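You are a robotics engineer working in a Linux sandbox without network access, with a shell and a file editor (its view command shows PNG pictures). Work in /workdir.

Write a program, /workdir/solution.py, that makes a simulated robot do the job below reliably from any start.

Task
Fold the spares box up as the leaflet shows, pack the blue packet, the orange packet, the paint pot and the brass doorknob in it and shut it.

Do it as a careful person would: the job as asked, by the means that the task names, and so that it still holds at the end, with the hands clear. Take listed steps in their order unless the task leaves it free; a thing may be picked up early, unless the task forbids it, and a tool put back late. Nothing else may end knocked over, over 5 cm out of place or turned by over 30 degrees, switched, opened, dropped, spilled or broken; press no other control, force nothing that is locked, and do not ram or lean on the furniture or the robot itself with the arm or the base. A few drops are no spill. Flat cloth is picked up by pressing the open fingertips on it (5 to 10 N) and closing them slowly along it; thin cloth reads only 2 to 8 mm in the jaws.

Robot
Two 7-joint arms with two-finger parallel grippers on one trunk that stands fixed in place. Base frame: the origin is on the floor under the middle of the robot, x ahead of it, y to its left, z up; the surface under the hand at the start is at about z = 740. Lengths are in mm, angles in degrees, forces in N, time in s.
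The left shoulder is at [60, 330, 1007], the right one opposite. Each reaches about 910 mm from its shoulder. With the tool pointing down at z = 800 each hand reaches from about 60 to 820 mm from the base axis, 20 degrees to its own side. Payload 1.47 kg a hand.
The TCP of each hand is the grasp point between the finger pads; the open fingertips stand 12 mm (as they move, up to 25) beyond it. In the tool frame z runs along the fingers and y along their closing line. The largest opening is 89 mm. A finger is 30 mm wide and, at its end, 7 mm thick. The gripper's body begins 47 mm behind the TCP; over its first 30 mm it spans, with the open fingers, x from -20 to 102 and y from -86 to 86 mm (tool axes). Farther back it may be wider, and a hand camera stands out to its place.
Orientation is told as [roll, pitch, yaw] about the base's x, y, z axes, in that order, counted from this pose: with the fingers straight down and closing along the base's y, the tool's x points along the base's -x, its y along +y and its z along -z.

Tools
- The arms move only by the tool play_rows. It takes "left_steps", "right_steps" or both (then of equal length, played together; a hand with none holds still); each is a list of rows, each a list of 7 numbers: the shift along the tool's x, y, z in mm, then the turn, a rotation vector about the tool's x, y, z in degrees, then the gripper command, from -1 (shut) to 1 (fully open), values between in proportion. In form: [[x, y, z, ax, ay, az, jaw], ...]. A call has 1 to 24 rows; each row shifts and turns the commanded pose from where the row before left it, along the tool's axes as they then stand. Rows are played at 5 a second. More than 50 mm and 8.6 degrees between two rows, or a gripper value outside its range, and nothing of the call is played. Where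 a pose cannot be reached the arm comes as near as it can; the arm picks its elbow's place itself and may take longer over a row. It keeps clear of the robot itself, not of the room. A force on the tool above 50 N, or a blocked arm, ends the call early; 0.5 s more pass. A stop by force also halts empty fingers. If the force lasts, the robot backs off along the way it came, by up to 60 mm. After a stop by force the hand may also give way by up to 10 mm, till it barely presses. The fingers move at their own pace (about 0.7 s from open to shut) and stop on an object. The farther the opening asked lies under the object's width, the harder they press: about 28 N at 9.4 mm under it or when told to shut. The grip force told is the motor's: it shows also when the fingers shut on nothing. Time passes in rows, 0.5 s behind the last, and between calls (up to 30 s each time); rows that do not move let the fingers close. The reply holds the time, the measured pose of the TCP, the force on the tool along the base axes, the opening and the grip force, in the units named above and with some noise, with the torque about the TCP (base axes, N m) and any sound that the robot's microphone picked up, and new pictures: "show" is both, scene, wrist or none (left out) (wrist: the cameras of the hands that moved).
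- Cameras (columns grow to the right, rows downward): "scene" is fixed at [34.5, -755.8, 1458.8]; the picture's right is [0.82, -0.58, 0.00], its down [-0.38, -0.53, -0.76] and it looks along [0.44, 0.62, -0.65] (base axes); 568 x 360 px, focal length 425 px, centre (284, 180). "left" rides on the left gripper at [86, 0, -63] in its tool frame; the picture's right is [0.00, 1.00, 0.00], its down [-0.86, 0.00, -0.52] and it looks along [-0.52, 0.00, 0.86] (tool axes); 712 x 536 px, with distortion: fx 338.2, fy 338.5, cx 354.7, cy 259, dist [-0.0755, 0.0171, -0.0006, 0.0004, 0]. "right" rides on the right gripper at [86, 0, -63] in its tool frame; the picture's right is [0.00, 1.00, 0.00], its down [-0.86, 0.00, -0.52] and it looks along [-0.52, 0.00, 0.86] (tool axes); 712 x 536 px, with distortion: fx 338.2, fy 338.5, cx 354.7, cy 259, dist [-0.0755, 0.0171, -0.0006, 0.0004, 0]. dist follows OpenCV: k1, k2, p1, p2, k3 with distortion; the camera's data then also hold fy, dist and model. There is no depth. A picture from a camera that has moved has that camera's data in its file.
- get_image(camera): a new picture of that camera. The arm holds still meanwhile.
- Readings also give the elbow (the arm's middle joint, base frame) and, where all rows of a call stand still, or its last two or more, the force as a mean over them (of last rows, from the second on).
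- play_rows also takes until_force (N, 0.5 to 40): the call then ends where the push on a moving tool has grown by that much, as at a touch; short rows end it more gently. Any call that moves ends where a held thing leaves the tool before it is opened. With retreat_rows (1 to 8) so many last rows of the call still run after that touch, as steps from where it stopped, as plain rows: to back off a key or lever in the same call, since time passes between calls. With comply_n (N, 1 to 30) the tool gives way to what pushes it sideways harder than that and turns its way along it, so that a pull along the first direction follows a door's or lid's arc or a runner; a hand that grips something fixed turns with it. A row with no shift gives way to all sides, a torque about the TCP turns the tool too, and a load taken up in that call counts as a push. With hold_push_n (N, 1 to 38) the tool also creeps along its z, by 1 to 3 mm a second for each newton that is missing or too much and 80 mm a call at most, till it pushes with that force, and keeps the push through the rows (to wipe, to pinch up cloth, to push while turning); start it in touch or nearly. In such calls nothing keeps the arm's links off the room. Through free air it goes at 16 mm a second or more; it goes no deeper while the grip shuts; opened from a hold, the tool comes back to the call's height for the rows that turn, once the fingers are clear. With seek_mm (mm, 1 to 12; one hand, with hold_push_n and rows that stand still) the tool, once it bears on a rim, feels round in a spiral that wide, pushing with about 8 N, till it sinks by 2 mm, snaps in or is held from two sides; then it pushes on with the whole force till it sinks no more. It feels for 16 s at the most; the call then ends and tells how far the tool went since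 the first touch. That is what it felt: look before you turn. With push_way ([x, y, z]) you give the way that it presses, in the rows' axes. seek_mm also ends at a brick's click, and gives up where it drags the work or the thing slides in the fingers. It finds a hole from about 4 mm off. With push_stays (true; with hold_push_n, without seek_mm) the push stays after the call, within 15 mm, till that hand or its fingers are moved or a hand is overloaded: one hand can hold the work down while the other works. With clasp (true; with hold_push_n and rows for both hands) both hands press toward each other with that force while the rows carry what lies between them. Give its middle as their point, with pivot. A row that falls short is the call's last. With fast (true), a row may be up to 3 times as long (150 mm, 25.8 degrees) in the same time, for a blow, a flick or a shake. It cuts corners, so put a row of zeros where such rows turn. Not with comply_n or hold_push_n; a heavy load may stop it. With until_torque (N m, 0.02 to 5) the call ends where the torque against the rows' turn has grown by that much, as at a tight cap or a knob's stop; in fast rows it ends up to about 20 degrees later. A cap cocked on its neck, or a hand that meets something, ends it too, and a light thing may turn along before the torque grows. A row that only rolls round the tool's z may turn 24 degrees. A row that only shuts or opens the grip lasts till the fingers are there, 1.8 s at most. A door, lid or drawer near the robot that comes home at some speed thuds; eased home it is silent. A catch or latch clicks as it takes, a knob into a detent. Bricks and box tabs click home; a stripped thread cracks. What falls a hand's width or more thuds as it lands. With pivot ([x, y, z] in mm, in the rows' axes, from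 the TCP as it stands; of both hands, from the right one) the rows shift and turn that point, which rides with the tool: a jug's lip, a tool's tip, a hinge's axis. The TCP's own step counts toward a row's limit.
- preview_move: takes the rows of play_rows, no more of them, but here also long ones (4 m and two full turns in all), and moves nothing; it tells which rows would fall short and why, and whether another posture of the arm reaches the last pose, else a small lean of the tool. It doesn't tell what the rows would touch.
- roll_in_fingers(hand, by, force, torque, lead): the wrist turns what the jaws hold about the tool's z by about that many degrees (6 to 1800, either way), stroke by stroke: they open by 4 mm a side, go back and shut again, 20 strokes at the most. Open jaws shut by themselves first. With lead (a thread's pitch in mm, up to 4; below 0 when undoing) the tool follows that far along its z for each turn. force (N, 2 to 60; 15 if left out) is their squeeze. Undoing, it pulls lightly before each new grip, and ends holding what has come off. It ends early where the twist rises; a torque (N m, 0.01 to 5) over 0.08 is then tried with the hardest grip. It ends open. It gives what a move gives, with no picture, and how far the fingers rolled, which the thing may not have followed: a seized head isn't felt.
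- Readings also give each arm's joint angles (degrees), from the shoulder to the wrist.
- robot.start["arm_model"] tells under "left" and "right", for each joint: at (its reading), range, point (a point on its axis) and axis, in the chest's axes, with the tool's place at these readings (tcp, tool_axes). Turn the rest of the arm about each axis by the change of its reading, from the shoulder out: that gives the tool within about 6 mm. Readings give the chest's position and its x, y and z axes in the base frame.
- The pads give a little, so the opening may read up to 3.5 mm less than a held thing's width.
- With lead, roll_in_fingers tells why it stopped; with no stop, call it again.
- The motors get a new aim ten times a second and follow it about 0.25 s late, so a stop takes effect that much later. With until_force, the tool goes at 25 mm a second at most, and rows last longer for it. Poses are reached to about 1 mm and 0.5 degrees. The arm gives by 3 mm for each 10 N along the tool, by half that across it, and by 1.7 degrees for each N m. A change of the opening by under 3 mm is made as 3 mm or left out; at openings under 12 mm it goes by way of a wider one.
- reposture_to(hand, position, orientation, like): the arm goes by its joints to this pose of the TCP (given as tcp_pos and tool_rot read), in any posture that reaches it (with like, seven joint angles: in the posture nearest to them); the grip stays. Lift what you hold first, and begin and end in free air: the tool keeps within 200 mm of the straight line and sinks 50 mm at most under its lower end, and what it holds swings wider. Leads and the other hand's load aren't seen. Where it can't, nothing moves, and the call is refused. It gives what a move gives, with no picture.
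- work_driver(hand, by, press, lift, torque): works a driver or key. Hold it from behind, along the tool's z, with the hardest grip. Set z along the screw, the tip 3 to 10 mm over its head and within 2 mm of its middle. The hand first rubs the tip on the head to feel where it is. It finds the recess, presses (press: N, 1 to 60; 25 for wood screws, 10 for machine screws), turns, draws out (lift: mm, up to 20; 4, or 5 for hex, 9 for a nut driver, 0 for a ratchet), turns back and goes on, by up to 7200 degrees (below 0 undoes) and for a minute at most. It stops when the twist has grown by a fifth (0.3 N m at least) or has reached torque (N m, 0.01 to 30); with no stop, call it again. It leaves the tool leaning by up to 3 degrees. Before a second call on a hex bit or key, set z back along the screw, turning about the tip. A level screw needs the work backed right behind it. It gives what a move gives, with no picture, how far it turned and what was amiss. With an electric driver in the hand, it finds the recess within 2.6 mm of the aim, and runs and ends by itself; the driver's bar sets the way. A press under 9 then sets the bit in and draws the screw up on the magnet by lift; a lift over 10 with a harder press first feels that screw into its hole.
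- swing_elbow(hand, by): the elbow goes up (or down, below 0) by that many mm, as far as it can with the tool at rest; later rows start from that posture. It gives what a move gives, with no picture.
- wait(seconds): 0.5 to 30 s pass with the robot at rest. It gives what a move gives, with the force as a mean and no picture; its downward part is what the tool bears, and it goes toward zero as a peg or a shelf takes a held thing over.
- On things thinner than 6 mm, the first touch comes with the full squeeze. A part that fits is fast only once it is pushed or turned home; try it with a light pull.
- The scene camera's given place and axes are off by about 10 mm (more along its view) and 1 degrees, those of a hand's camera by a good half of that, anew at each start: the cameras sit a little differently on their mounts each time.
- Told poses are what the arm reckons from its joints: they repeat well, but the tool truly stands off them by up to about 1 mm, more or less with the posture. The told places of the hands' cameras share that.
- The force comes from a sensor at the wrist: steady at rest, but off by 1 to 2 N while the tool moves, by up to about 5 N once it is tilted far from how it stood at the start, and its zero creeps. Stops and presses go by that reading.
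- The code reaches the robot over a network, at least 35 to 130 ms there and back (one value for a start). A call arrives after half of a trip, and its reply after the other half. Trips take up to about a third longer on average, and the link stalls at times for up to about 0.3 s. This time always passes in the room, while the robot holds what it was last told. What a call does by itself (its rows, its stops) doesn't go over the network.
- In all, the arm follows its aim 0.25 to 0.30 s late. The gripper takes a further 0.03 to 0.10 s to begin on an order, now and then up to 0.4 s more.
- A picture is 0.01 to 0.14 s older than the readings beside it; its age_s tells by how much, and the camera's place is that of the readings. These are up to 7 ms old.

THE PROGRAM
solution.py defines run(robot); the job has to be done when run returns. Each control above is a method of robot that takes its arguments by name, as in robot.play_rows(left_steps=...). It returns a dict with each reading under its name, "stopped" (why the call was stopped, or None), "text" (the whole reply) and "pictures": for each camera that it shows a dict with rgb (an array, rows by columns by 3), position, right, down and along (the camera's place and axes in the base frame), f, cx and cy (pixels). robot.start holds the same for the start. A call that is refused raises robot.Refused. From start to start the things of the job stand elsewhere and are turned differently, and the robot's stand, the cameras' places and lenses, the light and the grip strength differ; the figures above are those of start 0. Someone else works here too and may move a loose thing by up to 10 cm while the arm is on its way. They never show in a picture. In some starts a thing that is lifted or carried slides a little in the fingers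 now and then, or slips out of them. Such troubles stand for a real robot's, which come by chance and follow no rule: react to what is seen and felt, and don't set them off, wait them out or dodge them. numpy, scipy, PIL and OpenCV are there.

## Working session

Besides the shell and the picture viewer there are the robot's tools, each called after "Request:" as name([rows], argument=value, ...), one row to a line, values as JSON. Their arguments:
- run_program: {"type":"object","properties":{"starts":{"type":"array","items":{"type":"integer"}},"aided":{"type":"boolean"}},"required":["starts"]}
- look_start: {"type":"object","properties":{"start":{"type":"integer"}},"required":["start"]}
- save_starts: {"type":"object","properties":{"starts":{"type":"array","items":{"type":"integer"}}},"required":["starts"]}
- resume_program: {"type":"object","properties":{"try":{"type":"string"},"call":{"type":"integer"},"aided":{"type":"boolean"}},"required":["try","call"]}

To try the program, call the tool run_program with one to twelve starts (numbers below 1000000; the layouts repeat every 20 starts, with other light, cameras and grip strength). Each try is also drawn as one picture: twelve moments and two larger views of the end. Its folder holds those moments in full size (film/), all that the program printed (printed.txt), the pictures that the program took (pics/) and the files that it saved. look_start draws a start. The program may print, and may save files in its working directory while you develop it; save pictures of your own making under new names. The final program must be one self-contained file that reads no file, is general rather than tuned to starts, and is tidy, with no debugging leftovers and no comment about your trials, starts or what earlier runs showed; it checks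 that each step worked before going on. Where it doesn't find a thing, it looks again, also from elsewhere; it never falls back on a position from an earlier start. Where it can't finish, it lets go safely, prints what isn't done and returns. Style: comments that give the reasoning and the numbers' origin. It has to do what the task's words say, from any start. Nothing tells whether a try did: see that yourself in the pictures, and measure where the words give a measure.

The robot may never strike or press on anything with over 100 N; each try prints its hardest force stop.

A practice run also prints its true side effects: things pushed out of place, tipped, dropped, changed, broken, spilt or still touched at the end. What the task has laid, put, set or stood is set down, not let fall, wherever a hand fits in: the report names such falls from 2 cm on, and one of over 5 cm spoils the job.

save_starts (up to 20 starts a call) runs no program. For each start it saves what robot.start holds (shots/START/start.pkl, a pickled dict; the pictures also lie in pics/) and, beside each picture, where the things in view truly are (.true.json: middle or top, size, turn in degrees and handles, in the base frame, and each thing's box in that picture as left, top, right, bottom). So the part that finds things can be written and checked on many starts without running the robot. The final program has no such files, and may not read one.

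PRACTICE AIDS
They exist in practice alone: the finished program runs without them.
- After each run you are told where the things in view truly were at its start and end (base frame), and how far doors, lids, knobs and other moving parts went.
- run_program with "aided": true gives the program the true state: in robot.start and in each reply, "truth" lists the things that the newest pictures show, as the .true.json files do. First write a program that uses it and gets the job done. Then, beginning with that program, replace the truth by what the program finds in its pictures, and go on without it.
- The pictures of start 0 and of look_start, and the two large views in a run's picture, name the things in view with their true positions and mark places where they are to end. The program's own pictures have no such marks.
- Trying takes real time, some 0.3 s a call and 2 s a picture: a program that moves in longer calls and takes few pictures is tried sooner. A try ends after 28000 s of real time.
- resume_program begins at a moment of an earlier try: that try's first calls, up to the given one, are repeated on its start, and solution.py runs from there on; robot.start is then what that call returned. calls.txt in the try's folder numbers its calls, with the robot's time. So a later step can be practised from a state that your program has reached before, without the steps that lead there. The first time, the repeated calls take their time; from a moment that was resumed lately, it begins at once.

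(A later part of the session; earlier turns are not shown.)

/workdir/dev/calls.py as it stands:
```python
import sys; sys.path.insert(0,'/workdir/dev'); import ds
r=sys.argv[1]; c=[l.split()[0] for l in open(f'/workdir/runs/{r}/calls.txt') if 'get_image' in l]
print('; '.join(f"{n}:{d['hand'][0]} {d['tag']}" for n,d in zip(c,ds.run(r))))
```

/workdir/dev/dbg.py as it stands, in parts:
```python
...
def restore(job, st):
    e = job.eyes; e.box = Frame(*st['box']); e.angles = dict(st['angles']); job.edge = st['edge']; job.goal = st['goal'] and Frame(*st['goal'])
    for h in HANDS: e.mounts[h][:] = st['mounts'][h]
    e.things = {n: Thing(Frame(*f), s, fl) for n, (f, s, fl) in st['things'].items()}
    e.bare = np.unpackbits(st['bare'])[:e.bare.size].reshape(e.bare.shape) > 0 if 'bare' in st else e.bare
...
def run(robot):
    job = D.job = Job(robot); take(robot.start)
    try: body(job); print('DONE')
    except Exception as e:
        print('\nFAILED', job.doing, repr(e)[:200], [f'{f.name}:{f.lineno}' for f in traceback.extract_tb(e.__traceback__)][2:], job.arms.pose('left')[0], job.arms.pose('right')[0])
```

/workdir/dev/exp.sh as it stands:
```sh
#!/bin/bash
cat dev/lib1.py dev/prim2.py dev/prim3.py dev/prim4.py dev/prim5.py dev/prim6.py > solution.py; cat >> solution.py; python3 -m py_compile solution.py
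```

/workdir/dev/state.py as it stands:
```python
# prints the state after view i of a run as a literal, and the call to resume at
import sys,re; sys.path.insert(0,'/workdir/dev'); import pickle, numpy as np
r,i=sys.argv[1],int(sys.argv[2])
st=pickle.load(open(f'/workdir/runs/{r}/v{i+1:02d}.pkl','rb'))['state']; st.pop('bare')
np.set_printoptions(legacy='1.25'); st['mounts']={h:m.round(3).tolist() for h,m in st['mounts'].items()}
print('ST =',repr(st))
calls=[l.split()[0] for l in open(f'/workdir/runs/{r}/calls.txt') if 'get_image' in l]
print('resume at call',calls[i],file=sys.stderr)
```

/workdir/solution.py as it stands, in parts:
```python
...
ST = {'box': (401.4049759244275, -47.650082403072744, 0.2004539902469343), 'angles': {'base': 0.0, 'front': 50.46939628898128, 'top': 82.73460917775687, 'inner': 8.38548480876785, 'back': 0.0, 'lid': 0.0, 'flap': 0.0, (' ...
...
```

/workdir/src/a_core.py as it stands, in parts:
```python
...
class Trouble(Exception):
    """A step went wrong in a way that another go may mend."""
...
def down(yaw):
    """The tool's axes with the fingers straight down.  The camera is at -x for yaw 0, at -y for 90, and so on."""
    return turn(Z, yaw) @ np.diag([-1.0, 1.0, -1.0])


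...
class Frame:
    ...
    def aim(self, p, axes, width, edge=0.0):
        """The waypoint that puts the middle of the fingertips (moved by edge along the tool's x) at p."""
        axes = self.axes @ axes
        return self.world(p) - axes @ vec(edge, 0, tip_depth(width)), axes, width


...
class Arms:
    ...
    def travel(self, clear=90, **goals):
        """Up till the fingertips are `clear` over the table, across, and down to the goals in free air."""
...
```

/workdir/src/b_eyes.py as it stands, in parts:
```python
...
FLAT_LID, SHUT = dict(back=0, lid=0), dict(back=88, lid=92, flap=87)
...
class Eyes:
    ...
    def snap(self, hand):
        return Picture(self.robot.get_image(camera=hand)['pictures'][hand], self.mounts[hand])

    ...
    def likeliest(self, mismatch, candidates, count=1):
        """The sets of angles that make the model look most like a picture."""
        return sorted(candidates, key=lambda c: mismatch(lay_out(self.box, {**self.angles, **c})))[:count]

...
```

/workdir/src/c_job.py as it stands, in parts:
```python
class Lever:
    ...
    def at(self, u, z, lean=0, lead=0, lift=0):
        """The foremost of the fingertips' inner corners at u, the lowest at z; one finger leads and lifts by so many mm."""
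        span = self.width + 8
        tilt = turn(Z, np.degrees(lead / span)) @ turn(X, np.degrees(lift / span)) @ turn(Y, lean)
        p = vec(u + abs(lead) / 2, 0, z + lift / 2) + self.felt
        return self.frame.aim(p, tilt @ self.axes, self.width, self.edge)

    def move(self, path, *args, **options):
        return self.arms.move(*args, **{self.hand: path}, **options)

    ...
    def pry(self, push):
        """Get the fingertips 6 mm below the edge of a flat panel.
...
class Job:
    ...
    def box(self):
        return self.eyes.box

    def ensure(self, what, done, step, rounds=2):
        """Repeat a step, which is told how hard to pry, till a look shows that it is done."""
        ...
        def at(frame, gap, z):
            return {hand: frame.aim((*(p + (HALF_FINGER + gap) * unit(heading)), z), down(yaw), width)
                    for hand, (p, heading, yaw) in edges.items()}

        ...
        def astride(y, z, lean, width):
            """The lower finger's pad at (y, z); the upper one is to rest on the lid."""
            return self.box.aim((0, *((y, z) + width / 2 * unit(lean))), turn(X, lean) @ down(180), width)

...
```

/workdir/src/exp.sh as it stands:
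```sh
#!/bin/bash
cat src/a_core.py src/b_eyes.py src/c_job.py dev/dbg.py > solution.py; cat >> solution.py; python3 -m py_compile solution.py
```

View /workdir/runs/055_start0/film.png

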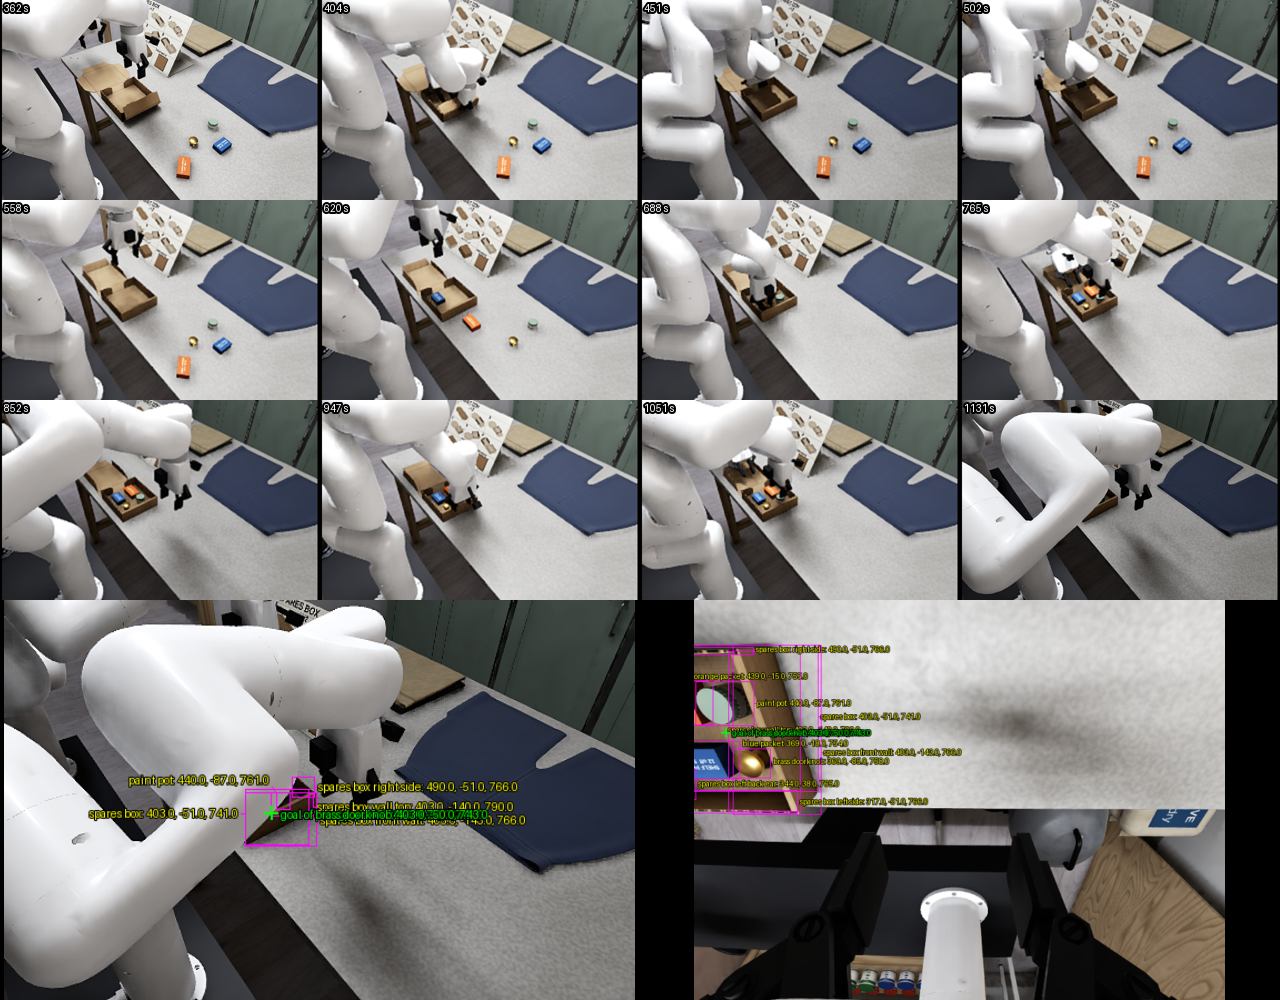

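```bash
cd /workdir && python3 dev/calls.py 055_start0; cat dev/ds.py dev/show.py; tail -100 runs/055_start0/calls.txt | awk '{printf "%s:%s%s ", $1,$2,($4=="get_image"?"*":"")}'
```

```text
4:r rolling the front wall in; 5:r rolling the front wall in; 7:l folding a wing up; 8:l folding a wing up; 10:l folding a wing up; 11:l folding a wing up; 13:l folding the flap up; 14:l folding the flap up; 16:r packing; 17:r packing the blue packet, orange packet, paint pot, brass doorknob; 19:r packing the blue packet, orange packet, paint pot, brass doorknob; 20:r packing the blue packet, orange packet, paint pot, brass doorknob; 23:r packing; 25:r packing the orange packet, paint pot, brass doorknob; 27:r packing the orange packet, paint pot, brass doorknob; 36:r packing; 45:r packing the orange packet, paint pot, brass doorknob; 55:r packing the orange packet, paint pot, brass doorknob; 57:r packing the orange packet, paint pot, brass doorknob; 59:r packing the orange packet, paint pot, brass doorknob; 61:r packing the orange packet, paint pot, brass doorknob; 67:r packing the orange packet, paint pot, brass doorknob; 69:r packing the orange packet, paint pot, brass doorknob; 77:r packing the orange packet, paint pot, brass doorknob; 79:r packing; 82:r packing the paint pot, brass doorknob; 101:r packing the paint pot, brass doorknob; 104:r packing the paint pot, brass doorknob; 118:r packing; 120:r packing the brass doorknob; 129:r packing the brass doorknob; 131:r packing the brass doorknob; 140:r packing; 145:l shutting the lid; 156:r shutting the lid; 158:l shutting the lid; 167:r shutting the lid; 171:l shutting the lid; 192:r shutting the lid; 206:l shutting the lid; 209:r shutting the lid; 230:l shutting the lid; 232:r shutting the lid; 250:l shutting the lid; 252:r shutting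 the lid; 265:l shutting the lid
import pickle, glob, cv2, numpy as np, sys
def load(f):
    d = pickle.load(open(f, 'rb')); d['pic']['rgb'] = cv2.imdecode(d['pic']['rgb'], cv2.IMREAD_COLOR); d['file'] = f
    return d
def run(name): return [load(f) for f in sorted(glob.glob(f'/workdir/runs/{name}/v*.pkl'), key=lambda f: (len(f), f))]
def sheet(ims, labels, cols=3, scale=0.6, out='/workdir/a.png'):
    o = []
    for im, l in zip(ims, labels):
        im = cv2.resize(np.ascontiguousarray(im[:, :, ::-1]), None, fx=scale, fy=scale, interpolation=cv2.INTER_AREA)
        cv2.putText(im, str(l), (4, 14), 0, .45, (0, 0, 255), 1); o.append(im)
    while len(o) % cols: o.append(o[0] * 0)
    cv2.imwrite(out, np.vstack([np.hstack(o[i:i + cols]) for i in range(0, len(o), cols)]))
if __name__ == '__main__':
    ds = run(sys.argv[1]); a, b = int(sys.argv[2]), int(sys.argv[3])
    sheet([d['pic']['rgb'] for d in ds[a:b]], [f"{a+i} {d['hand']} {d['tag']}" for i, d in enumerate(ds[a:b])], int(sys.argv[4]), float(sys.argv[5]))
exec(open('/workdir/dev/vt.py').read())
r=sys.argv[1]; ims=[];L=[]
for i in map(int,sys.argv[2:]):
    d=one(r,i); e,p=restore(d)
    if 'panel' in d: ok=e.watch(p,d['panel']); print(i,d['panel'],ok,e.quality,err(e,d) if d['box'] else '')
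    ims+=[overlay(p,e)[:330],tanim(p)[:330]]; L+=[i,i]
ds.sheet(ims,L,4,.55)
464:908.5 465:910.2 466:911.3 467:913.4 468:917.9 469:918.9 470:919.1* 471:923.3 472:927.0 473:928.9 474:930.2 475:932.3 476:933.1 477:934.4 478:936.0 479:939.7 480:944.8 481:946.7 482:947.6 483:948.5 484:949.9 485:953.2 486:957.3 487:957.4* 488:959.7 489:962.2 490:963.7 491:969.2 492:970.1 493:971.9 494:973.8 495:978.5 496:980.3 497:981.4 498:984.3 499:988.7 500:989.8 501:989.9* 502:994.3 503:997.9 504:999.8 505:1001.1 506:1003.3 507:1004.1 508:1005.4 509:1006.3 510:1010.0 511:1014.4 512:1016.3 513:1017.0 514:1017.9 515:1019.4 516:1023.5 517:1026.8 518:1026.9* 519:1029.2 520:1031.7 521:1033.2 522:1038.7 523:1039.5 524:1041.4 525:1043.3 526:1048.0 527:1049.7 528:1050.7 529:1053.6 530:1058.1 531:1059.2 532:1059.3* 533:1063.9 534:1068.4 535:1070.3 536:1071.6 537:1074.6 538:1075.5 539:1076.9 540:1077.8 541:1081.4 542:1085.8 543:1087.7 544:1088.6 545:1089.4 546:1090.9 547:1094.4 548:1097.8 549:1098.0* 550:1100.3 551:1103.6 552:1105.1 553:1110.5 554:1111.4 555:1113.3 556:1115.2 557:1119.8 558:1121.5 559:1122.8 560:1125.7 561:1130.2 562:1131.3 563:1131.4* 
```

```bash
cd /workdir && ls dev; grep -n "def raise_lid\|def shut\|def close" -A48 dev/c_job_v1.py | sed -n 1,110p; grep -n "def pry" -A45 dev/c_job_v1.py
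```

```text
b_eyes_v1.py
b_stub.py
c_job_v1.py
calls.py
dbg.py
ds.py
exp.sh
held.py
knob.py
lay.py
lib0.py
lib1.py
mont.py
ortho.py
prim1.py
prim2.py
prim3.py
prim4.py
prim5.py
prim6.py
prytest.py
replay.py
show.py
state.py
t1.py
t2.py
t3.py
t4.py
vt.py
329:    def shut(self):
330-        arms = self.arms
331-        self.view('left', 0, 300, 130, 90, 40)
332-        self.hold('right', -BASE_Y - 3.4, 10, 90, 28, z=RIM + HALF, width=60)
333-        reach = FLAP_Y - BASE_Y + HALF
334-        lever = Lever(arms, 'left', self.box.child(0, BASE_Y, 90), reach, 40)
335-        lever.pry(7.5)
336-
337-        def under(angle, lean, overlap, press):
338-            edge = (0, HALF) + reach * unit(angle) + HALF * unit(angle - 90)
339-            return lever.at(*(edge - overlap * unit(max(90 - lean, angle)) - press * unit(-lean)), lean)
340-
341-        def on_lid(angle, radius, lean):
342-            corner = min(0, 2 * HALF_FINGER * unit(-lean) @ unit(angle))
343-            return lever.at(*((0, RIM) + radius * unit(90 + angle) + (HALF - corner) * unit(angle)), lean)
344-
345-        # Leaning far, the fingers carry the lid on their faces; pressed along itself it would buckle at its crease.
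346-        lever.move([under(*q) for q in ((3, 8, 7, 5), (5, 24, 7.5, 4.5), (8, 42, 10, 3), (15, 50, 18, 0), (30, 50, 25, 0),
347-                                        (45, 48, 25, 0), (60, 40, 25, 0), (75, 28, 25, 0))])
348-        lever.felt[0] = 0
349-        lever.move([on_lid(0, 140, 25), on_lid(22, 140, 30)], 20)
350-        arms.travel(62, right=self.box.aim((0, -200, 62), down(90), 60))
351-        arms.travel(right=self.box.aim((0, -200, 130), down(180), 60))
352-        lever.move([on_lid(*q) for q in ((40, 125, 40), (55, 100, 50), (68, 75, 50), (73, 70, 50))], 10)
353-        self.eyes.watch('right', ('lid',))
354-
355-        def astride(y, z, lean, width):
356-            """The lower finger's pad at (y, z); the upper one is to rest on the lid."""
357-            return self.box.aim((0, *((y, z) + width / 2 * unit(lean))), turn(X, lean) @ down(180), width)
358-
359-        arms.move(20, right=[astride(-150, 105, 25, 51), astride(-108, 95, 25, 51), astride(-104, 79, 25, 51)])
360-        lever.move([lever.at(-20, 110, 50), lever.at(25, 80, 50), lever.at(16, 38, 50)], 20)
361-        lever.move(lever.at(1, 38, 50), 4)
362-        arms.move(rows=5, right=[astride(-92, 74, 25, 51), astride(-79, 70, 25, 51), astride(-79, 59, 25, 52),
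363-                                 astride(-79, 59, 25, 40), astride(-79, 59, 25, 29)])
364-        upper = (-79, 59) + 29 * unit(25)
365-        arms.move(rows=3, right=[astride(*(upper - w * unit(8)), 8, w) for w in (29, 60)])
366-        arms.move(4, right=astride(*((upper[0], RIM + 0.5) - 60 * unit(8)), 8, 60), until_force=12)
367-        arms.pause('right', 4)
368-        arms.move(15, right=arms.shifted('right', 70 * Z))
369-        lever.move(lever.at(60, 60, 50))
370-        arms.travel(left=self.box.aim((0, 300, 200), down(90), 40))
371-        return self.view('right', -60, -100, 170, 180, panel=('lid',))
372-
373-    def recover(self):
374-        self.arms.sync('right')
375-        self.arms.move(right=self.arms.shifted('right', 90 * Z, 80))
376-
377-    def work(self):
30:    def pry(self, push):
31-        """Get the fingertips 6 mm below the edge of a flat panel.
32-
33-        No finger fits under 3 mm of card.  So one nib presses on the cut edge and lifts it by friction as the
34-        hand rocks; then the other finger, still down on the table, takes over with its pad, and the first comes
35-        down beside it.  Where the panel overhangs the table, both pads can simply lift it."""
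36-        length, lead, lift = self.length, 2 * NIB, 5.5
37-        self.felt = vec(0, 0, 0)
38-        self.arms.travel(**{self.hand: self.at(length + 6, 6, 0, lead)})
39-        self.move(self.at(length + 6, 4, 0, lead))
40-        on_table = self.touch(self.at(length + 6, -4, 0, lead), 2.5)
41-        if on_table:
42-            self.felt[2], z = self.tip()[2], 0
43-        else:
44-            lead, z = 0, -6
45-        self.move(self.at(length + 5, z, 0, lead))
46-        free = self.arms.force(self.hand)
47-        if not self.touch(self.at(length - 10, z, 0, lead), 4):
48-            raise Trouble('the edge is not felt')
49-        u = self.tip()[0] - lead / 2 - push / GIVE
50-        self.move(self.at(u, z, 0, lead), 2)
51-        lacking = push - (self.arms.force(self.hand) - free) @ self.frame.axes[:, 0]
52-        if lacking > 1:
53-            u -= min(3.5, lacking / 1.5)
54-            self.move(self.at(u, z, 0, lead), 2)
55-        if on_table:
56-            self.move(self.at(u, 0.3, 0, lead, lift), swing=2)
57-            self.move([self.at(u, 0.3, 0, -3, lift), self.at(u, 0.3, 0, -3), self.at(u, 0.3)], swing=2.5)
58-        else:
59-            self.move(self.at(u - 1, 2), 2)
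60-        self.felt[0] = self.tip()[0] - length + 0.5
61-        self.pressed = self.tip()[0] - u
62-
63-    def arc(self, angle):
64-        """The fingers behind the panel's edge when it stands at this angle.
65-
66-        As soon as the table leaves room, they lean by 18 degrees so that their faces lift, and press in less."""
67-        corner = (0, HALF) + self.length * unit(angle) + HALF * unit(angle - 90)
68-        lean = np.interp(angle, [60, 100], [18, 8]) if angle > 60 else np.interp(corner[1], [8.5, 16.7], [0, 18])
69-        overlap = np.interp(angle, [40, 70], [7.5, 9])
70-        press = np.interp(angle, [15, 35, 60], [self.pressed, 5.5, 4.5])
71-        face = max(90 - lean, angle)
72-        u, z = corner - overlap * unit(face) - press * unit(face - 90)
73-        return self.at(u, max(z, 0.7 + (2 * HALF_FINGER - NIB) * unit(lean)[1]), lean)
74-
75-    def raise_to(self, start, top, push):
```

```bash
cd /workdir && python3 dev/ds.py 055_start0 33 39 3 0.6; awk '$4=="get_image"{printf "%s ", $1}' runs/055_start0/calls.txt
```

```text
4 5 7 8 10 11 13 14 16 17 19 20 23 25 27 36 45 55 57 59 61 67 69 77 79 82 101 104 118 120 129 131 140 145 156 158 167 171 192 206 209 230 232 250 252 265 267 282 287 289 293 295 301 303 307 312 314 317 319 321 323 325 329 331 337 339 343 345 351 353 357 359 365 369 390 404 425 439 456 470 487 501 518 532 549 563 
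```

View /workdir/a.png

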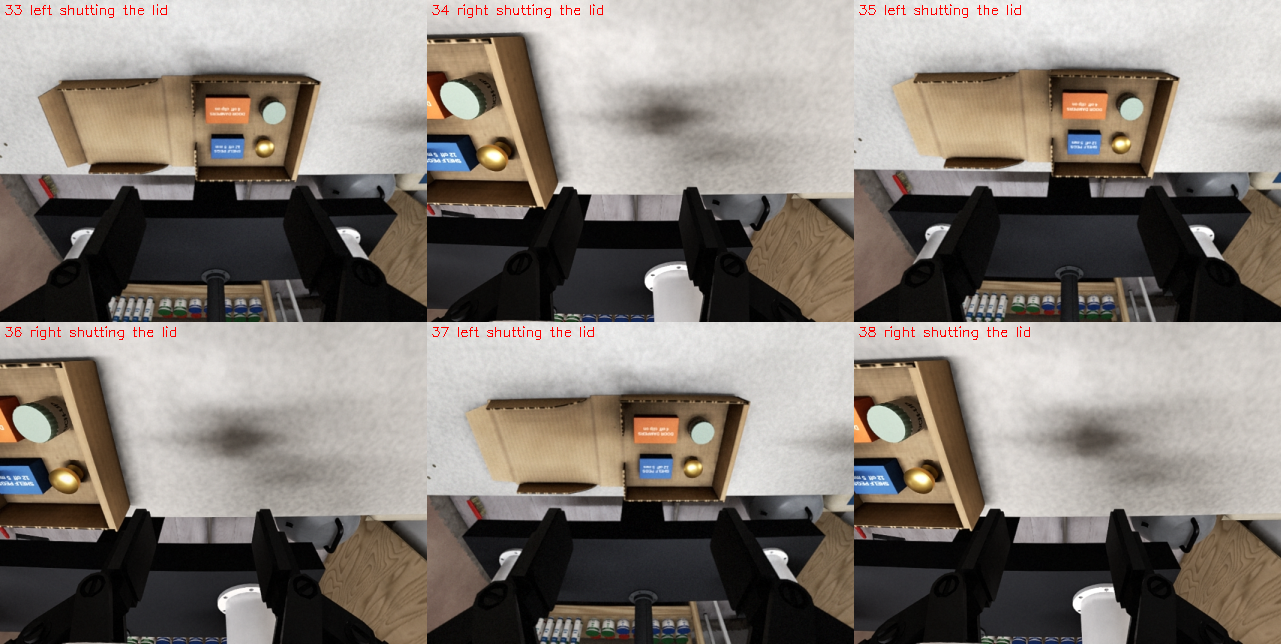

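```bash
cd /workdir && grep -n "def fold_flap" -A14 dev/c_job_v1.py; sed -n 75,100p dev/c_job_v1.py; grep -n "flap" dev/prim6.py | head -30; for r in runs/04[0-9]* runs/050*; do echo $r $(grep -c "DONE" $r/printed.txt) $(grep -h "FLAP).*crease\|FLAP, 40" $r/solution.py | cut -c1-170); done | tail -30
```

```text
320:    def fold_flap(self):
321-        """The flap is only half creased: springing against the inner wall, it is what keeps the lid shut."""
322-        self.view('left', 0, 320, 130, 270, 40)
323-        self.brace('right', (0, -5, 0))
324-        Lever(self.arms, 'left', self.box.child(0, FLAP_Y, 90), FLAP, 40, False).crease(0, 108, 7.5)
325-        return self.view('left', 0, 320, 130, 270, panel=('flap',))
326-
327-    # ---- shutting ----
328-
329-    def shut(self):
330-        arms = self.arms
331-        self.view('left', 0, 300, 130, 90, 40)
332-        self.hold('right', -BASE_Y - 3.4, 10, 90, 28, z=RIM + HALF, width=60)
333-        reach = FLAP_Y - BASE_Y + HALF
334-        lever = Lever(arms, 'left', self.box.child(0, BASE_Y, 90), reach, 40)
    def raise_to(self, start, top, push):
        """From where the panel stands (start) round to top."""
        if start < 20:
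            self.pry(push)
            start = 12
        else:
            p, axes, width = self.arc(min(start, 80) - 8)
            self.arms.travel(**{self.hand: (p + 22 * self.frame.axes[:, 0], axes, width)})
            start = min(start, 80) - 8
        angles = [*np.arange(start, min(top, 66), 6), *np.arange(max(start, 68), top - 3, 9.4), top]
        self.move([self.arc(a) for a in angles])

    def crease(self, start, top, push):
        """Bend to top and hold: after 4 s a crease keeps 0.65 of its bend beyond 12 degrees."""
        self.raise_to(start, top, push)
        self.arms.pause(self.hand, 4.2)
        free = min(80, 0.65 * (top - 12) - 15)
        u = self.length * unit(free)[0] + 16
        self.move([self.arc(a) for a in np.linspace(top - 12, free, 4)] + [self.at(u, 40, 5), self.at(u, 80)])


class Job:
    def __init__(self, robot):
        self.arms = Arms(robot)
        self.eyes = Eyes(robot, self.arms)
        self.doing = 'finding the blank'
3:    print(t, *[f"{h[0]} {b.force(h).round(1)} w{b.last[h + '_width']}" for h in hands], *[th.get(n, {}).get('now') for n in ('back wall', 'lid', 'lid flap', 'left lid wing', 'right lid wing')], th.get('front wall', {}).get('pivot'), b.last['stopped'] or '')
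runs/040_start3 0 Lever(self.arms, 'left', self.box.child(0, FLAP_Y, 90), FLAP, 40, False).crease(0, 108, 6)
runs/041_start3 0 Lever(self.arms, 'left', self.box.child(0, FLAP_Y, 90), FLAP, 40, False).crease(0, 108, 6)
runs/042_start10 0 Lever(self.arms, 'left', self.box.child(0, FLAP_Y, 90), FLAP, 40, False).crease(0, 108, 6)
runs/042_start13 0 Lever(self.arms, 'left', self.box.child(0, FLAP_Y, 90), FLAP, 40, False).crease(0, 108, 6)
runs/042_start16 0 Lever(self.arms, 'left', self.box.child(0, FLAP_Y, 90), FLAP, 40, False).crease(0, 108, 6)
runs/042_start2 0 Lever(self.arms, 'left', self.box.child(0, FLAP_Y, 90), FLAP, 40, False).crease(0, 108, 6)
runs/042_start3 0 Lever(self.arms, 'left', self.box.child(0, FLAP_Y, 90), FLAP, 40, False).crease(0, 108, 6)
runs/043_start16 0 Lever(self.arms, 'left', self.box.child(0, FLAP_Y, 90), FLAP, 40, False).crease(0, 108, 6)
runs/044_start3 0 Lever(self.arms, 'left', self.box.child(0, FLAP_Y, 90), FLAP, 40, False).crease(0, 108, 6)
runs/045_start3 0 Lever(self.arms, 'left', self.box.child(0, FLAP_Y, 90), FLAP, 40, False).crease(0, 108, 6)
runs/046_start3 0 Lever(self.arms, 'left', self.box.child(0, FLAP_Y, 90), FLAP, 40, False).crease(0, 108, 6)
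runs/047_start3 0 Lever(self.arms, 'left', self.box.child(0, FLAP_Y, 90), FLAP, 40, False).crease(0, 108, 12)
runs/048_start3 0 Lever(self.arms, 'left', self.box.child(0, FLAP_Y, 90), FLAP, 40, False).crease(0, 108, 12)
runs/049_start3 0 Lever(self.arms, 'left', self.box.child(0, FLAP_Y, 90), FLAP, 40, False).crease(0, 108, 7.5)
runs/050_start0 1 lever = Lever(self.arms, 'left', self.box.child(0, FLAP_Y, 90), FLAP, 40, camera_in=False)
runs/050_start12 1 lever = Lever(self.arms, 'left', self.box.child(0, FLAP_Y, 90), FLAP, 40, camera_in=False)
runs/050_start3 1 lever = Lever(self.arms, 'left', self.box.child(0, FLAP_Y, 90), FLAP, 40, camera_in=False)
runs/050_start5 1 lever = Lever(self.arms, 'left', self.box.child(0, FLAP_Y, 90), FLAP, 40, camera_in=False)
runs/050_start8 1 lever = Lever(self.arms, 'left', self.box.child(0, FLAP_Y, 90), FLAP, 40, camera_in=False)
```

```bash
cd /workdir && grep -n "def shut_lid\|def raise_lid\|def shut(" -A32 runs/050_start0/solution.py | sed -n 1,75p; grep -n "def fold_flap" -A14 runs/050_start0/solution.py;  grep -n "def pry" -A16 runs/050_start0/solution.py; for r in runs/050*; do tail -c 300 $r/printed.txt; done
```

```text
1128:    def raise_lid(self, push):
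1129-        """Bring the lid over the box till its flap hangs just above the front wall."""
1130-        arms, angles = self.arms, self.eyes.angles
1131-        flat = angles['back'] + angles['lid'] < 20
1132-        if flat:
1133-            self.view('left', 0, 300, 130, 90, 40)
1134-        self.hold('right', -BASE_Y - 3.4, 10, 90, push=28, z=RIM + HALF, width=60)
1135-        reach = FLAP_Y - BASE_Y + HALF
1136-        lever = Lever(arms, 'left', self.box.child(0, BASE_Y, 90), reach, 40)
1137-
1138-        def under(angle, lean, overlap, press):
1139-            edge = (0, HALF) + reach * unit(angle) + HALF * unit(angle - 90)
1140-            return lever.at(*(edge - overlap * unit(max(90 - lean, angle)) - press * unit(-lean)), lean)
1141-
1142-        def on_lid(angle, radius, lean):
1143-            corner = min(0, 2 * HALF_FINGER * unit(-lean) @ unit(angle))
1144-            return lever.at(*((0, RIM) + radius * unit(90 + angle) + (HALF - corner) * unit(angle)), lean)
1145-
1146-        if flat:
1147-            lever.pry(push)
1148-            # Leaning far, the fingers carry the lid on their faces; pressed along itself it would buckle at its crease.
1149-            lever.move([under(*q) for q in ((3, 8, 7, 5), (5, 24, 7.5, 4.5), (8, 42, 10, 3), (15, 50, 18, 0),
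1150-                                            (30, 50, 25, 0), (45, 48, 25, 0), (60, 40, 25, 0), (75, 28, 25, 0))])
1151-            lever.felt[0] = 0
1152-        else:
1153-            arms.travel(260, left=lever.at(235, 150, 25))
1154-        lever.move([on_lid(0, 140, 25), on_lid(22, 140, 30)], 20)
1155-        arms.travel(62, right=self.box.aim((0, -200, 62), down(90), 60))
1156-        arms.travel(right=self.box.aim((0, -200, 130), down(180), 60))
1157-        lever.move([on_lid(*q) for q in ((40, 125, 40), (55, 100, 50), (68, 75, 50), (73, 70, 50))], 10)
1158-        over = dict(back=90, lid=70)
1159-        if self.eyes.likeliest(self.eyes.snap('right'), [over, dict(back=0, lid=0)]) != [over]:
1160-            raise Trouble('the lid has not come up')
--
1163:    def shut_lid(self, push):
1164-        """One finger turns the flap in behind the front wall while the other presses the lid down."""
1165-        arms, lever = self.arms, self.raise_lid(push)
1166-
1167-        def astride(y, z, lean, width):
1168-            """The lower finger's pad at (y, z); the upper one is to rest on the lid."""
1169-            return self.box.aim((0, *((y, z) + width / 2 * unit(lean))), turn(X, lean) @ down(180), width)
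1170-
1171-        arms.move(20, right=[astride(-150, 105, 25, 51), astride(-108, 95, 25, 51), astride(-104, 79, 25, 51)])
1172-        lever.move([lever.at(-20, 110, 50), lever.at(25, 80, 50), lever.at(16, 38, 50)], 20)
1173-        lever.move(lever.at(1, 38, 50), 4)
1174-        arms.move(rows=5, right=[astride(-92, 74, 25, 51), astride(-79, 70, 25, 51), astride(-79, 59, 25, 52),
1175-                                 astride(-79, 59, 25, 40), astride(-79, 59, 25, 29)])
1176-        upper = (-79, 59) + 29 * unit(25)
1177-        arms.move(rows=3, right=[astride(*(upper - w * unit(8)), 8, w) for w in (29, 60)])
1178-        arms.move(4, right=astride(*((upper[0], RIM + 0.5) - 60 * unit(8)), 8, 60), until_force=12)
1179-        arms.pause('right', 4)
1180-        arms.move(15, right=arms.shifted('right', 70 * Z))
1181-        lever.move(lever.at(60, 60, 50))
1182-
1183-    def is_shut(self):
1184-        self.arms.travel(260, right=self.box.aim((0, -260, 200), down(180), 60))
1185-        self.arms.travel(260, left=self.box.aim((60, 60, 260), down(180), 89))
1186-        self.view('left', 60, 60, 260, 180, 89, 'lid')
1187-        return self.eyes.angles['back'] + self.eyes.angles['lid'] > 175
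1188-
1189-    def work(self):
1190-        self.arms.reposture()
1191-        self.calibrate()
1192-        self.make_room()
1193-        self.slide_blank()
1194-        for side in (1, -1):
1195-            self.fold_side(side)
1075:    def fold_flap(self):
1076-        """The flap is only half creased: springing against the inner wall, it is what keeps the lid shut."""
1077-        def crease(push):
1078-            self.hold('right', 160, 42, 270, (0, -5, 0))
1079-            lever = Lever(self.arms, 'left', self.box.child(0, FLAP_Y, 90), FLAP, 40, camera_in=False)
1080-            lever.crease(self.eyes.angles['flap'], 108, push)
1081-
1082-        self.ensure('folding the flap up', lambda: self.angle('flap', 'left', 0, 320, 130, 270, 40) > 48, crease)
1083-
1084-    # ---- packing ----
1085-
1086-    def is_packed(self, name):
1087-        """In the box, clear of where the wings and the flap come in, and under the lid."""
1088-        x, y, z = self.box.local(self.eyes.things[name].rim()).T
1089-        return abs(x).max() < 76 and y.min() > -68 and y.max() < 86 and z.max() < RIM - HALF
655:    def pry(self, push):
656-        """Get the fingertips 6 mm below the edge of a flat panel.
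657-
658-        No finger fits under 3 mm of card.  So one nib presses on the cut edge and lifts it by friction as the
659-        hand rocks; then the other finger, still down on the table, takes over with its pad, and the first comes
660-        down beside it.  Where the panel overhangs the table, both pads can simply lift it."""
661-        length, lead, lift = self.length, 2 * NIB, 5.5
662-        self.felt = vec(0, 0, 0)
663-        self.arms.travel(**{self.hand: self.at(length + 6, 6, 0, lead)})
664-        self.move(self.at(length + 6, 4, 0, lead))
665-        on_table = self.touch(self.at(length + 6, -4, 0, lead), 2.5)
666-        if on_table:
667-            self.felt[2], z = self.tip()[2], 0
668-        else:
669-            lead, z = 0, -6
670-        self.move(self.at(length + 5, z, 0, lead))
671-        free = self.arms.force(self.hand)
line 1230, in snap
    D.last = dict(hand=hand, tag=j.doing, pic=pic, truth=dict(D.all), now=th, box=fr(D.box), t=r['t'], poses={h: (*j.arms.pose(h), j.arms.width(h)) for h in HANDS},
                                                                                               ~^^^^^
KeyError: 't'
line 1230, in snap
    D.last = dict(hand=hand, tag=j.doing, pic=pic, truth=dict(D.all), now=th, box=fr(D.box), t=r['t'], poses={h: (*j.arms.pose(h), j.arms.width(h)) for h in HANDS},
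                                                                                               ~^^^^^
KeyError: 't'
line 1230, in snap
    D.last = dict(hand=hand, tag=j.doing, pic=pic, truth=dict(D.all), now=th, box=fr(D.box), t=r['t'], poses={h: (*j.arms.pose(h), j.arms.width(h)) for h in HANDS},
                                                                                               ~^^^^^
KeyError: 't'
line 1230, in snap
    D.last = dict(hand=hand, tag=j.doing, pic=pic, truth=dict(D.all), now=th, box=fr(D.box), t=r['t'], poses={h: (*j.arms.pose(h), j.arms.width(h)) for h in HANDS},
                                                                                               ~^^^^^
KeyError: 't'
line 1230, in snap
    D.last = dict(hand=hand, tag=j.doing, pic=pic, truth=dict(D.all), now=th, box=fr(D.box), t=r['t'], poses={h: (*j.arms.pose(h), j.arms.width(h)) for h in HANDS},
                                                                                               ~^^^^^
KeyError: 't'
```

```bash
cd /workdir && for r in runs/049* runs/048* runs/042* runs/044* runs/045* runs/046* runs/050*; do echo "== $r"; head -c 900 $r/printed.txt | tail -c 500; echo; done | cut -c1-420 | head -80; cat dev/prim6.py | head -50
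```

```text
== runs/049_start3
.2  0.   0.1] pressed 4.5
{'push': 7.5, 'lift': 9} N7.4 z-0.6 7.9d | N8.3 z-0.5 1.0d | N9.8 z-1.7 6.6d felt [-1.7  0.  -0.1] pressed 5.5
{'push': 7.5, 'lead': 6} N7.5 z-2.4 7.9d | N8.5 z-2.4 10.1d | N9.4 z-3.2 15.3d felt [-2.6  0.   0.1] pressed 3.9
{'push': 7.5, 'swing': 4} N7.9 z-1.0 8.7d | N8.0 z-1.3 9.2d | N10.7 z-3.5 14.4d felt [-3.   0.   0.1] pressed 3.8
{'push': 7.5, 'lift': 5.5} N8.4 z-2.3 8.8d | N9.1 z-2.6 10.6d | N9.5 z-3.2 15.6d felt [-3.2  0.   0.2] pressed 4.4
{'push': 7.5, 'deeper
== runs/048_start3
narrow down u:z 36.8:3.2 43.1:3.1 44.1:3.0 46.0:3.0 46.6:3.0 47.1:3.2 48.1:0.5 49.7:-0.1 50.5:-3.5-
narrow in z:u -4.6:50.1 -2.4:49.8 -1.6:49.9 -0.6:49.7 -0.1:49.7 0.4:49.2 1.8:47.6 1.9:47.6 3.1:47.6
pad down u:z 36.1:3.5 42.6:3.9 44.3:3.3 44.5:3.5 46.8:2.3 46.9:0.2 48.4:0.1 49.4:-3.9 50.9:-4.6-
pad in z:u -4.6:49.3 -2.1:49.3 -1.0:49.1 0.0:48.8 0.3:46.1 1.2:46.0 2.4:45.5 1.7:46.1 2.2:46.2

== runs/042_start10
slide -26 311 1.6; slide -34 3 0.0; 
FAILED right hand out of reach, approached as far as the arm can: row 18 (row 18: joint 2, 4 at its end (1 is at the shoulder); short by 10.0 mm and 0.0 degrees) ['work:628', 'slide_blank:445', 'shove:422', 'travel:180', 'move:161'] [225.6 254.  774.3] [ 214.7 -258.3  784.9]

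== runs/042_start13
slide 31 111 -28.3; slide 64 1 -2.4; slide 1 -1 -0.2; side 86.8 (355 -92 0.6); side 90.9 (356 -92 0.0); ear 89.0 (356 -92 0.0); ear 89.8 (356 -92 0.3); 
FAILED right hand out of reach, approached as far as the arm can: row 1 (row 1: the arm would meet the robot's body; short by 21.0 mm and 0.0 degrees) ['work:639', 'fold_ear:514', 'move:161'] [354.6 -26.3 770.4] [ 212.5 -216.8  824.1]

== runs/042_start16
e 31 0 2.7; slide 0 -1 -0.1; side 85.9 (389 -75 0.6); side 90.2 (391 -75 -0.2); ear 91.4 (392 -75 -0.2); ear 90.2 (392 -75 -0.2); ear 91.9 (392 -76 -0.3); ear 90.5 (392 -76 -0.3); front 51.7 55.5 6.7 91.6 86.4 (392 -75 -0.3); 
FAILED stopped in row 6 (left hand): the force on the tool passed its limit at 50 N (the readings are from after the stop); the commanded pose is now the measured one ['work:641', 'hold:361', 'hold:187', 'travel:180', 'move:161'] [389.4 -61.  771.4] [ 392.3 -226.2  892.9]

== runs/042_start2
ght hand): the held thing left the tool; the commanded pose
slide 56 311 11.8; slide 32 4 0.0; slide 1 2 -0.2; side 86.1 (355 -88 0.4); side 90.0 (356 -88 0.0); ear 89.6 (356 -88 0.0); ear 89.8 (356 -88 0.0); ear 90.1 (356 -89 -0.3); ear 90.4 (357 -89 -0.5); front 51.7 55.3 7.9 90.1 86.7 (358 -88 -0.3); front 89.4 89.4 89.8 90.0 89.2 (358 -89 -0.6); wing 95.3 (359 -88 -0.1); wing 95.5 (358 -88 -0.9); flap 59.7 (358 -89 -0.9); lid 90.5 70.4 59.6 (358 -89 -1.0); lid None 92.7 8
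== runs/042_start3
slide 9 -146 27.0; slide -21 0 2.7; slide 0 -2 0.2; side 90.7 (476 9 0.8); side 0.0 (477 9 0.5); ear 0.0 (477 9 0.5); ear 90.5 (477 9 0.5); ear 0.0 (477 8 0.6); ear 89.3 (478 8 0.6); front 51.7 55.6 5.2 0.0 91.3 (478 9 0.5); front 89.4 88.5 90.6 0.0 91.2 (478 8 0.1); wing 0.1 (479 10 0.3); wing 0.7 (479 10 0.3); flap 63.6 (479 9 0.3); lid 90.6 39.6 63.5 (479 -23 -0.3); lid None 17.0 63.8 (479 -23 -0.3); 
== runs/044_start3
 0.1  1.1 25.9]
[51.1  0.3 -1.1] [ 5.4 -0.3  2.1] [0.0, 0.02, -0.14] 0.0 [389.0, 8.0, 741.0] [ 0.4  1.3 25.9]
[51.1  0.7 -1.2] [ 8.1 -0.9  3. ] [-0.03, 0.07, -0.22] 0.0 [389.0, 8.0, 741.0] [ 0.2  0.8 26. ]
[48.9  0.5  1.7] [ 4.5  1.  -1.6] [0.11, 0.07, -0.13] 3.8 [390.0, 8.0, 741.0] [ 0.4  0.8 26.1]
[50.8  0.4  2.1] [ 9.7 -0.1  3.5] [0.12, 0.11, 0.27] 0.9 [390.0, 8.0, 741.0] [ 0.6  1.  25.8]
[49.6  0.5 -0.9] [ 6.8  0.1 -1. ] [0.0, 0.1, -0.2] 0.9 [390.0, 8.0, 741.0] [ 0.2  1.2 26.4]
[41.4 -0.  15
== runs/045_start3
0: u 47.3 z 0.1 F 7.6 1.9 | 1: u 47.3 z 1.1 F 6.7 2.1 | 2: u 47.0 z 1.5 F 5.8 1.3
narrow0 -7: u 49.6 z -6.9 F 9.9 4.1 | -4: u 49.7 z -4.5 F 10.4 4.0 | -2: u 49.4 z -2.7 F 10.2 4.4 | -1: u 49.6 z -1.7 F 10.1 4.0 | 0: u 49.5 z -0.9 F 9.6 3.9 | 1: u 45.9 z 0.5 F 3.2 0.7 | 2: u 45.7 z 1.6 F 2.5 0.0
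pad -7: u 19.0 z -2.6 F 7.7 0.1 | -4: u 18.4 z 0.2 F 7.9 1.6 | -2: u 18.5 z 2.7 F 6.9 2.2 | -1: u 17.9 z 3.7 F 6.6 1.4 | 0: u 16.7 z 4.2 F 4.2 1.0 | 1: u 14.6 z 5.8 F 1.6 2.4 | 2: u 14.7 z 6.8 F -0.2 2.4

== runs/046_start3
.0 389.0
[50.6  0.7  1. ] [8.5 0.1 3.9] -0.0 389.0
[50.3  0.5  3.4] [ 6.4  1.9 -2.2] 7.2 389.0
[50.8 -0.1  3.5] [ 4.5  1.4 -1.6] 0.5 390.0
[49.9 -0.1 -0.2] [ 6.5 -1.2  1.6] 0.5 390.0
[3.42754861 0.         0.05115834] 4.166666666666664
[47.7 -0.1  2.1] [ 4.1  0.3 -0.9] 1.4 390.0
[47.1 -0.3  7.3] [ 6.6  1.3 -1.9] 6.9 390.0
[41.2  0.1 14.1] [ 0.3 -0.   0. ] 0.0 391.0
[36.6  0.6 22.2] [ 0.6 -0.  -0.1] 0.0 391.0
[30.8  0.1 29.3] [ 0.9  0.2 -0.3] 0.0 391.0
[23.3 -0.4 34.9] [ 0.6  0.2 -0.3] 0.0 391.0

== runs/050_start0
1268, in body
    job.arms.reposture(); job.calibrate(); e = job.eyes
                          ~~~~~~~~~~~~~^^
  File "solution.py", line 767, in calibrate
    self.find_box()
    ~~~~~~~~~~~~~^^
  File "solution.py", line 758, in find_box
    pictures += [self.eyes.snap(hand) for hand in HANDS]
                 ~~~~~~~~~~~~~~^^^^^^
  File "solution.py", line 1230, in snap
    D.last = dict(hand=hand, tag=j.doing, pic=pic, truth=dict(D.all), now=th, box=fr(D.box), t=r['t'], poses={h: (*j.arms.p
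== runs/050_start12
1268, in body
    job.arms.reposture(); job.calibrate(); e = job.eyes
                          ~~~~~~~~~~~~~^^
  File "solution.py", line 767, in calibrate
    self.find_box()
    ~~~~~~~~~~~~~^^
  File "solution.py", line 758, in find_box
    pictures += [self.eyes.snap(hand) for hand in HANDS]
                 ~~~~~~~~~~~~~~^^^^^^
  File "solution.py", line 1230, in snap
def lidrep(b, t, hands=('left', 'right')):
    b.pic('scene'); th = b.things()
    print(t, *[f"{h[0]} {b.force(h).round(1)} w{b.last[h + '_width']}" for h in hands], *[th.get(n, {}).get('now') for n in ('back wall', 'lid', 'lid flap', 'left lid wing', 'right lid wing')], th.get('front wall', {}).get('pivot'), b.last['stopped'] or '')
def lidlift(b):
    b.go(right=b.at((0, -95, 130), rpy(0, 0, 90), 60), left=b.at((0, 380, 110), rpy(0, 0, 180), 40)); b.go(left=b.at((0, 380, 110), rpy(0, 0, 90), 40))
    b.go(right=b.at((0, -95, 58), rot(X, 10) @ rpy(0, 0, 90), 60)); b.bias = b.force('right'); b.hf = 22; brace(b, 'right', None)
    L = 223
    f = Flap(b, 'left', 'back wall', (0, 91.6), 90, L, True); f.W = 40; f.N = 7.5
    f.go([f.side(L + 35, 70, 0, 3), f.side(L + 35, 5, 0, 3)], step=48)
    f.lift(None, 0)
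    def under(th, al, ov, pre):
        E = V(0, 1.5) + L * e(th) + 1.5 * e(th - 90); P = E - ov * e(max(90 - al, th)) - pre * e(-al)
        return f.side(*P, al)
    f.go([under(3, 10, 4.5, 4), under(5, 24, 5, 3), under(8, 42, 8, 1), under(15, 50, 18, 0)]); lidrep(b, 15)
    f.go([under(th, al, 25, 0) for th, al in ((30, 50), (45, 48), (60, 40), (75, 28))]); lidrep(b, 75); f.du = 0
    return f
def lpush(f, phi, r, al):
    c = min(0, 30 * e(-al) @ e(phi))
    return f.side(*(V(0, 49.6) + r * e(90 + phi) + (1.5 - c) * e(phi)), al)
def two(b, P, lam, w):
    """right hand, lower fingertip's pad edge at P=(y,z)"""
    c = V(*P) + w / 2 * e(lam)
    return b.at((0, *c), rot(X, lam) @ rpy(0, 0, 180), w)
def wfor(P, lam, phi):
    return (1.5 - e(phi) @ (V(*P) - V(91.6, 49.6))) / (e(phi) @ e(lam))
def tuck(b, f):
    f.go([lpush(f, phi, r, al) for phi, r, al in ((0, 140, 25), (22, 140, 30))], step=20); lidrep(b, 22)
    unhold(b, 'right', 10); b.go(right=b.at((0, -200, 90), rpy(0, 0, 90), 60)); b.go(right=b.at((0, -200, 130), rpy(0, 0, 180), 60))
    f.go([lpush(f, phi, r, al) for phi, r, al in ((40, 125, 40), (55, 100, 50), (68, 75, 50), (73, 70, 50))], step=10); lidrep(b, 73)
    b.go(right=[two(b, (-150, 105), 25, 51), two(b, (-108, 95), 25, 51), two(b, (-104, 79), 25, 51)], step=20); lidrep(b, 'over')
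    f.go([f.side(-20, 110, 50), f.side(25, 80, 50), f.side(16, 38, 50)], step=20); lidrep(b, 'left off')
    f.go(f.side(1, 38, 50), step=4); lidrep(b, 'back')
    for P, w in (((-92, 74), 51), ((-79, 70), 51), ((-79, 59), 52), ((-79, 59), 40), ((-79, 59), 29)):
        b.go(right=two(b, P, 25, w), n=4, show='wrist'); lidrep(b, P)
    U = V(-79, 59) + 29 * e(25)
    b.go(right=[two(b, U - 29 * e(8), 8, 29), two(b, U - 60 * e(8), 8, 60)], n=3); lidrep(b, 'open')
    b.go(right=two(b, V(U[0], 45) - 60 * e(8), 8, 60), step=4, until_force=12); b.sync('right'); lidrep(b, 'press')
    b.last = b.r.wait(seconds=4); print(b.last['text'][-200:] if 'click' in b.last['text'] else '')
    b.go(right=two(b, V(U[0], 140) - 60 * e(8), 8, 60), step=15); lidrep(b, 'free')
    f.go(f.side(60, 60, 50)); b.r.wait(seconds=10); lidrep(b, 'later'); b.pic('right')
def home(b):
    for h, p, y, like in (('left', [400, 250, 980], 90, [13, -20, 0, 125, 0, 75, -77]), ('right', [400, -250, 980], 180, [13, -20, 0, 125, 0, 75, 13])):
        b.last = b.r.reposture_to(hand=h, position=p, orientation=[0, 0, y], like=like); b.sync(h)
def drag(b, goals, err=0, lean=35, f=8):
    R = rot(X, lean) @ rpy(0, 0, 270); off = (-15, 0, 0)
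    P = lambda y, z: b.at((0, -84.75 + y, z), R, 89, off)
    b.go(right=b.at((0, -100, 120), rpy(0, 0, 180), 89)); b.go(right=b.at((0, -100, 120), rpy(0, 0, 270), 89))
    b.go(right=[P(err, 60), P(err, 8)]); b.look('right')
    f0 = b.force('right')
    b.go(right=P(err, -3), step=1.5, until_force=3); b.sync('right'); print('touch', b.tip('right', off).round(1), (b.force('right') - f0).round(1))
```

```bash
cd /workdir && python3 - <<'EOF'
p='dev/state.py'; s=open(p).read()
s=s.replace("print('resume at call',calls[i],file=sys.stderr)","import glob; calls=calls[-len(glob.glob(f'/workdir/runs/{r}/v*.pkl')):]\nprint('resume at call',calls[i],file=sys.stderr)")
open(p,'w').write(s)
p='dev/calls.py'; s=open(p).read()
s=s.replace("print('; '.join(f\"{n}:{d['hand'][0]} {d['tag']}\" for n,d in zip(c,ds.run(r))))","D=ds.run(r); c=c[-len(D):]\nprint('; '.join(f\"{i}@{n}:{d['hand'][0]} {d['tag'][:14]}\" for i,(n,d) in enumerate(zip(c,D))))")
open(p,'w').write(s)
p='src/c_job.py'; s=open(p).read()
s=s.replace("    def pry(self, push):","    def pry(self, push, overhang=0):")
s=s.replace("""        self.arms.travel(**{self.hand: self.at(length + 6, 6, 0, lead)})
        self.move(self.at(length + 6, 4, 0, lead))""","""        self.arms.travel(**{self.hand: self.at(length + 6 + overhang, 6, 0, lead)})
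        self.move(self.at(length + 6, 4, 0, lead), 10)""")
s=s.replace("        lever.pry(push)\n        # Leaning far","        # The flap leans out over the lid's edge.\n        lever.pry(push, overhang=32)\n        # Leaning far")
s=s.replace("""        over = dict(back=90, lid=70)
        if self.eyes.likeliest(self.eyes.snap('right').mismatch, [over, FLAT_LID]) != [over]:
            raise Trouble('the lid has not come up')
""","")
s=s.replace("""        arms.move(20, right=[astride(-150, 105, 25, 51), astride(-108, 95, 25, 51), astride(-104, 79, 25, 51)])
""","""        arms.move(20, right=astride(-150, 105, 25, 51))
        self.eyes.snap('right')
        arms.move(20, right=[astride(-108, 95, 25, 51), astride(-104, 79, 25, 51)])
""")
open(p,'w').write(s)
EOF
(python3 dev/state.py 055_start0 32; cat <<'EOF'
def body(job):
    restore(job, ST); self = job
    self.ensure('shutting the lid', self.is_shut, self.shut_lid, 1)
    for p in ((0, -200, 130, 270), (0, -230, 90, 270), (60, -60, 130, 180)):
        self.arms.travel(left=self.box.aim((0, 300, 200), down(180), 80))
        self.arms.travel(right=self.box.aim(p[:3], down(p[3]), 80)); self.eyes.snap('right')
    self.eyes.snap('left')
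EOF
) | src/exp.sh
```

```text
resume at call 365
```

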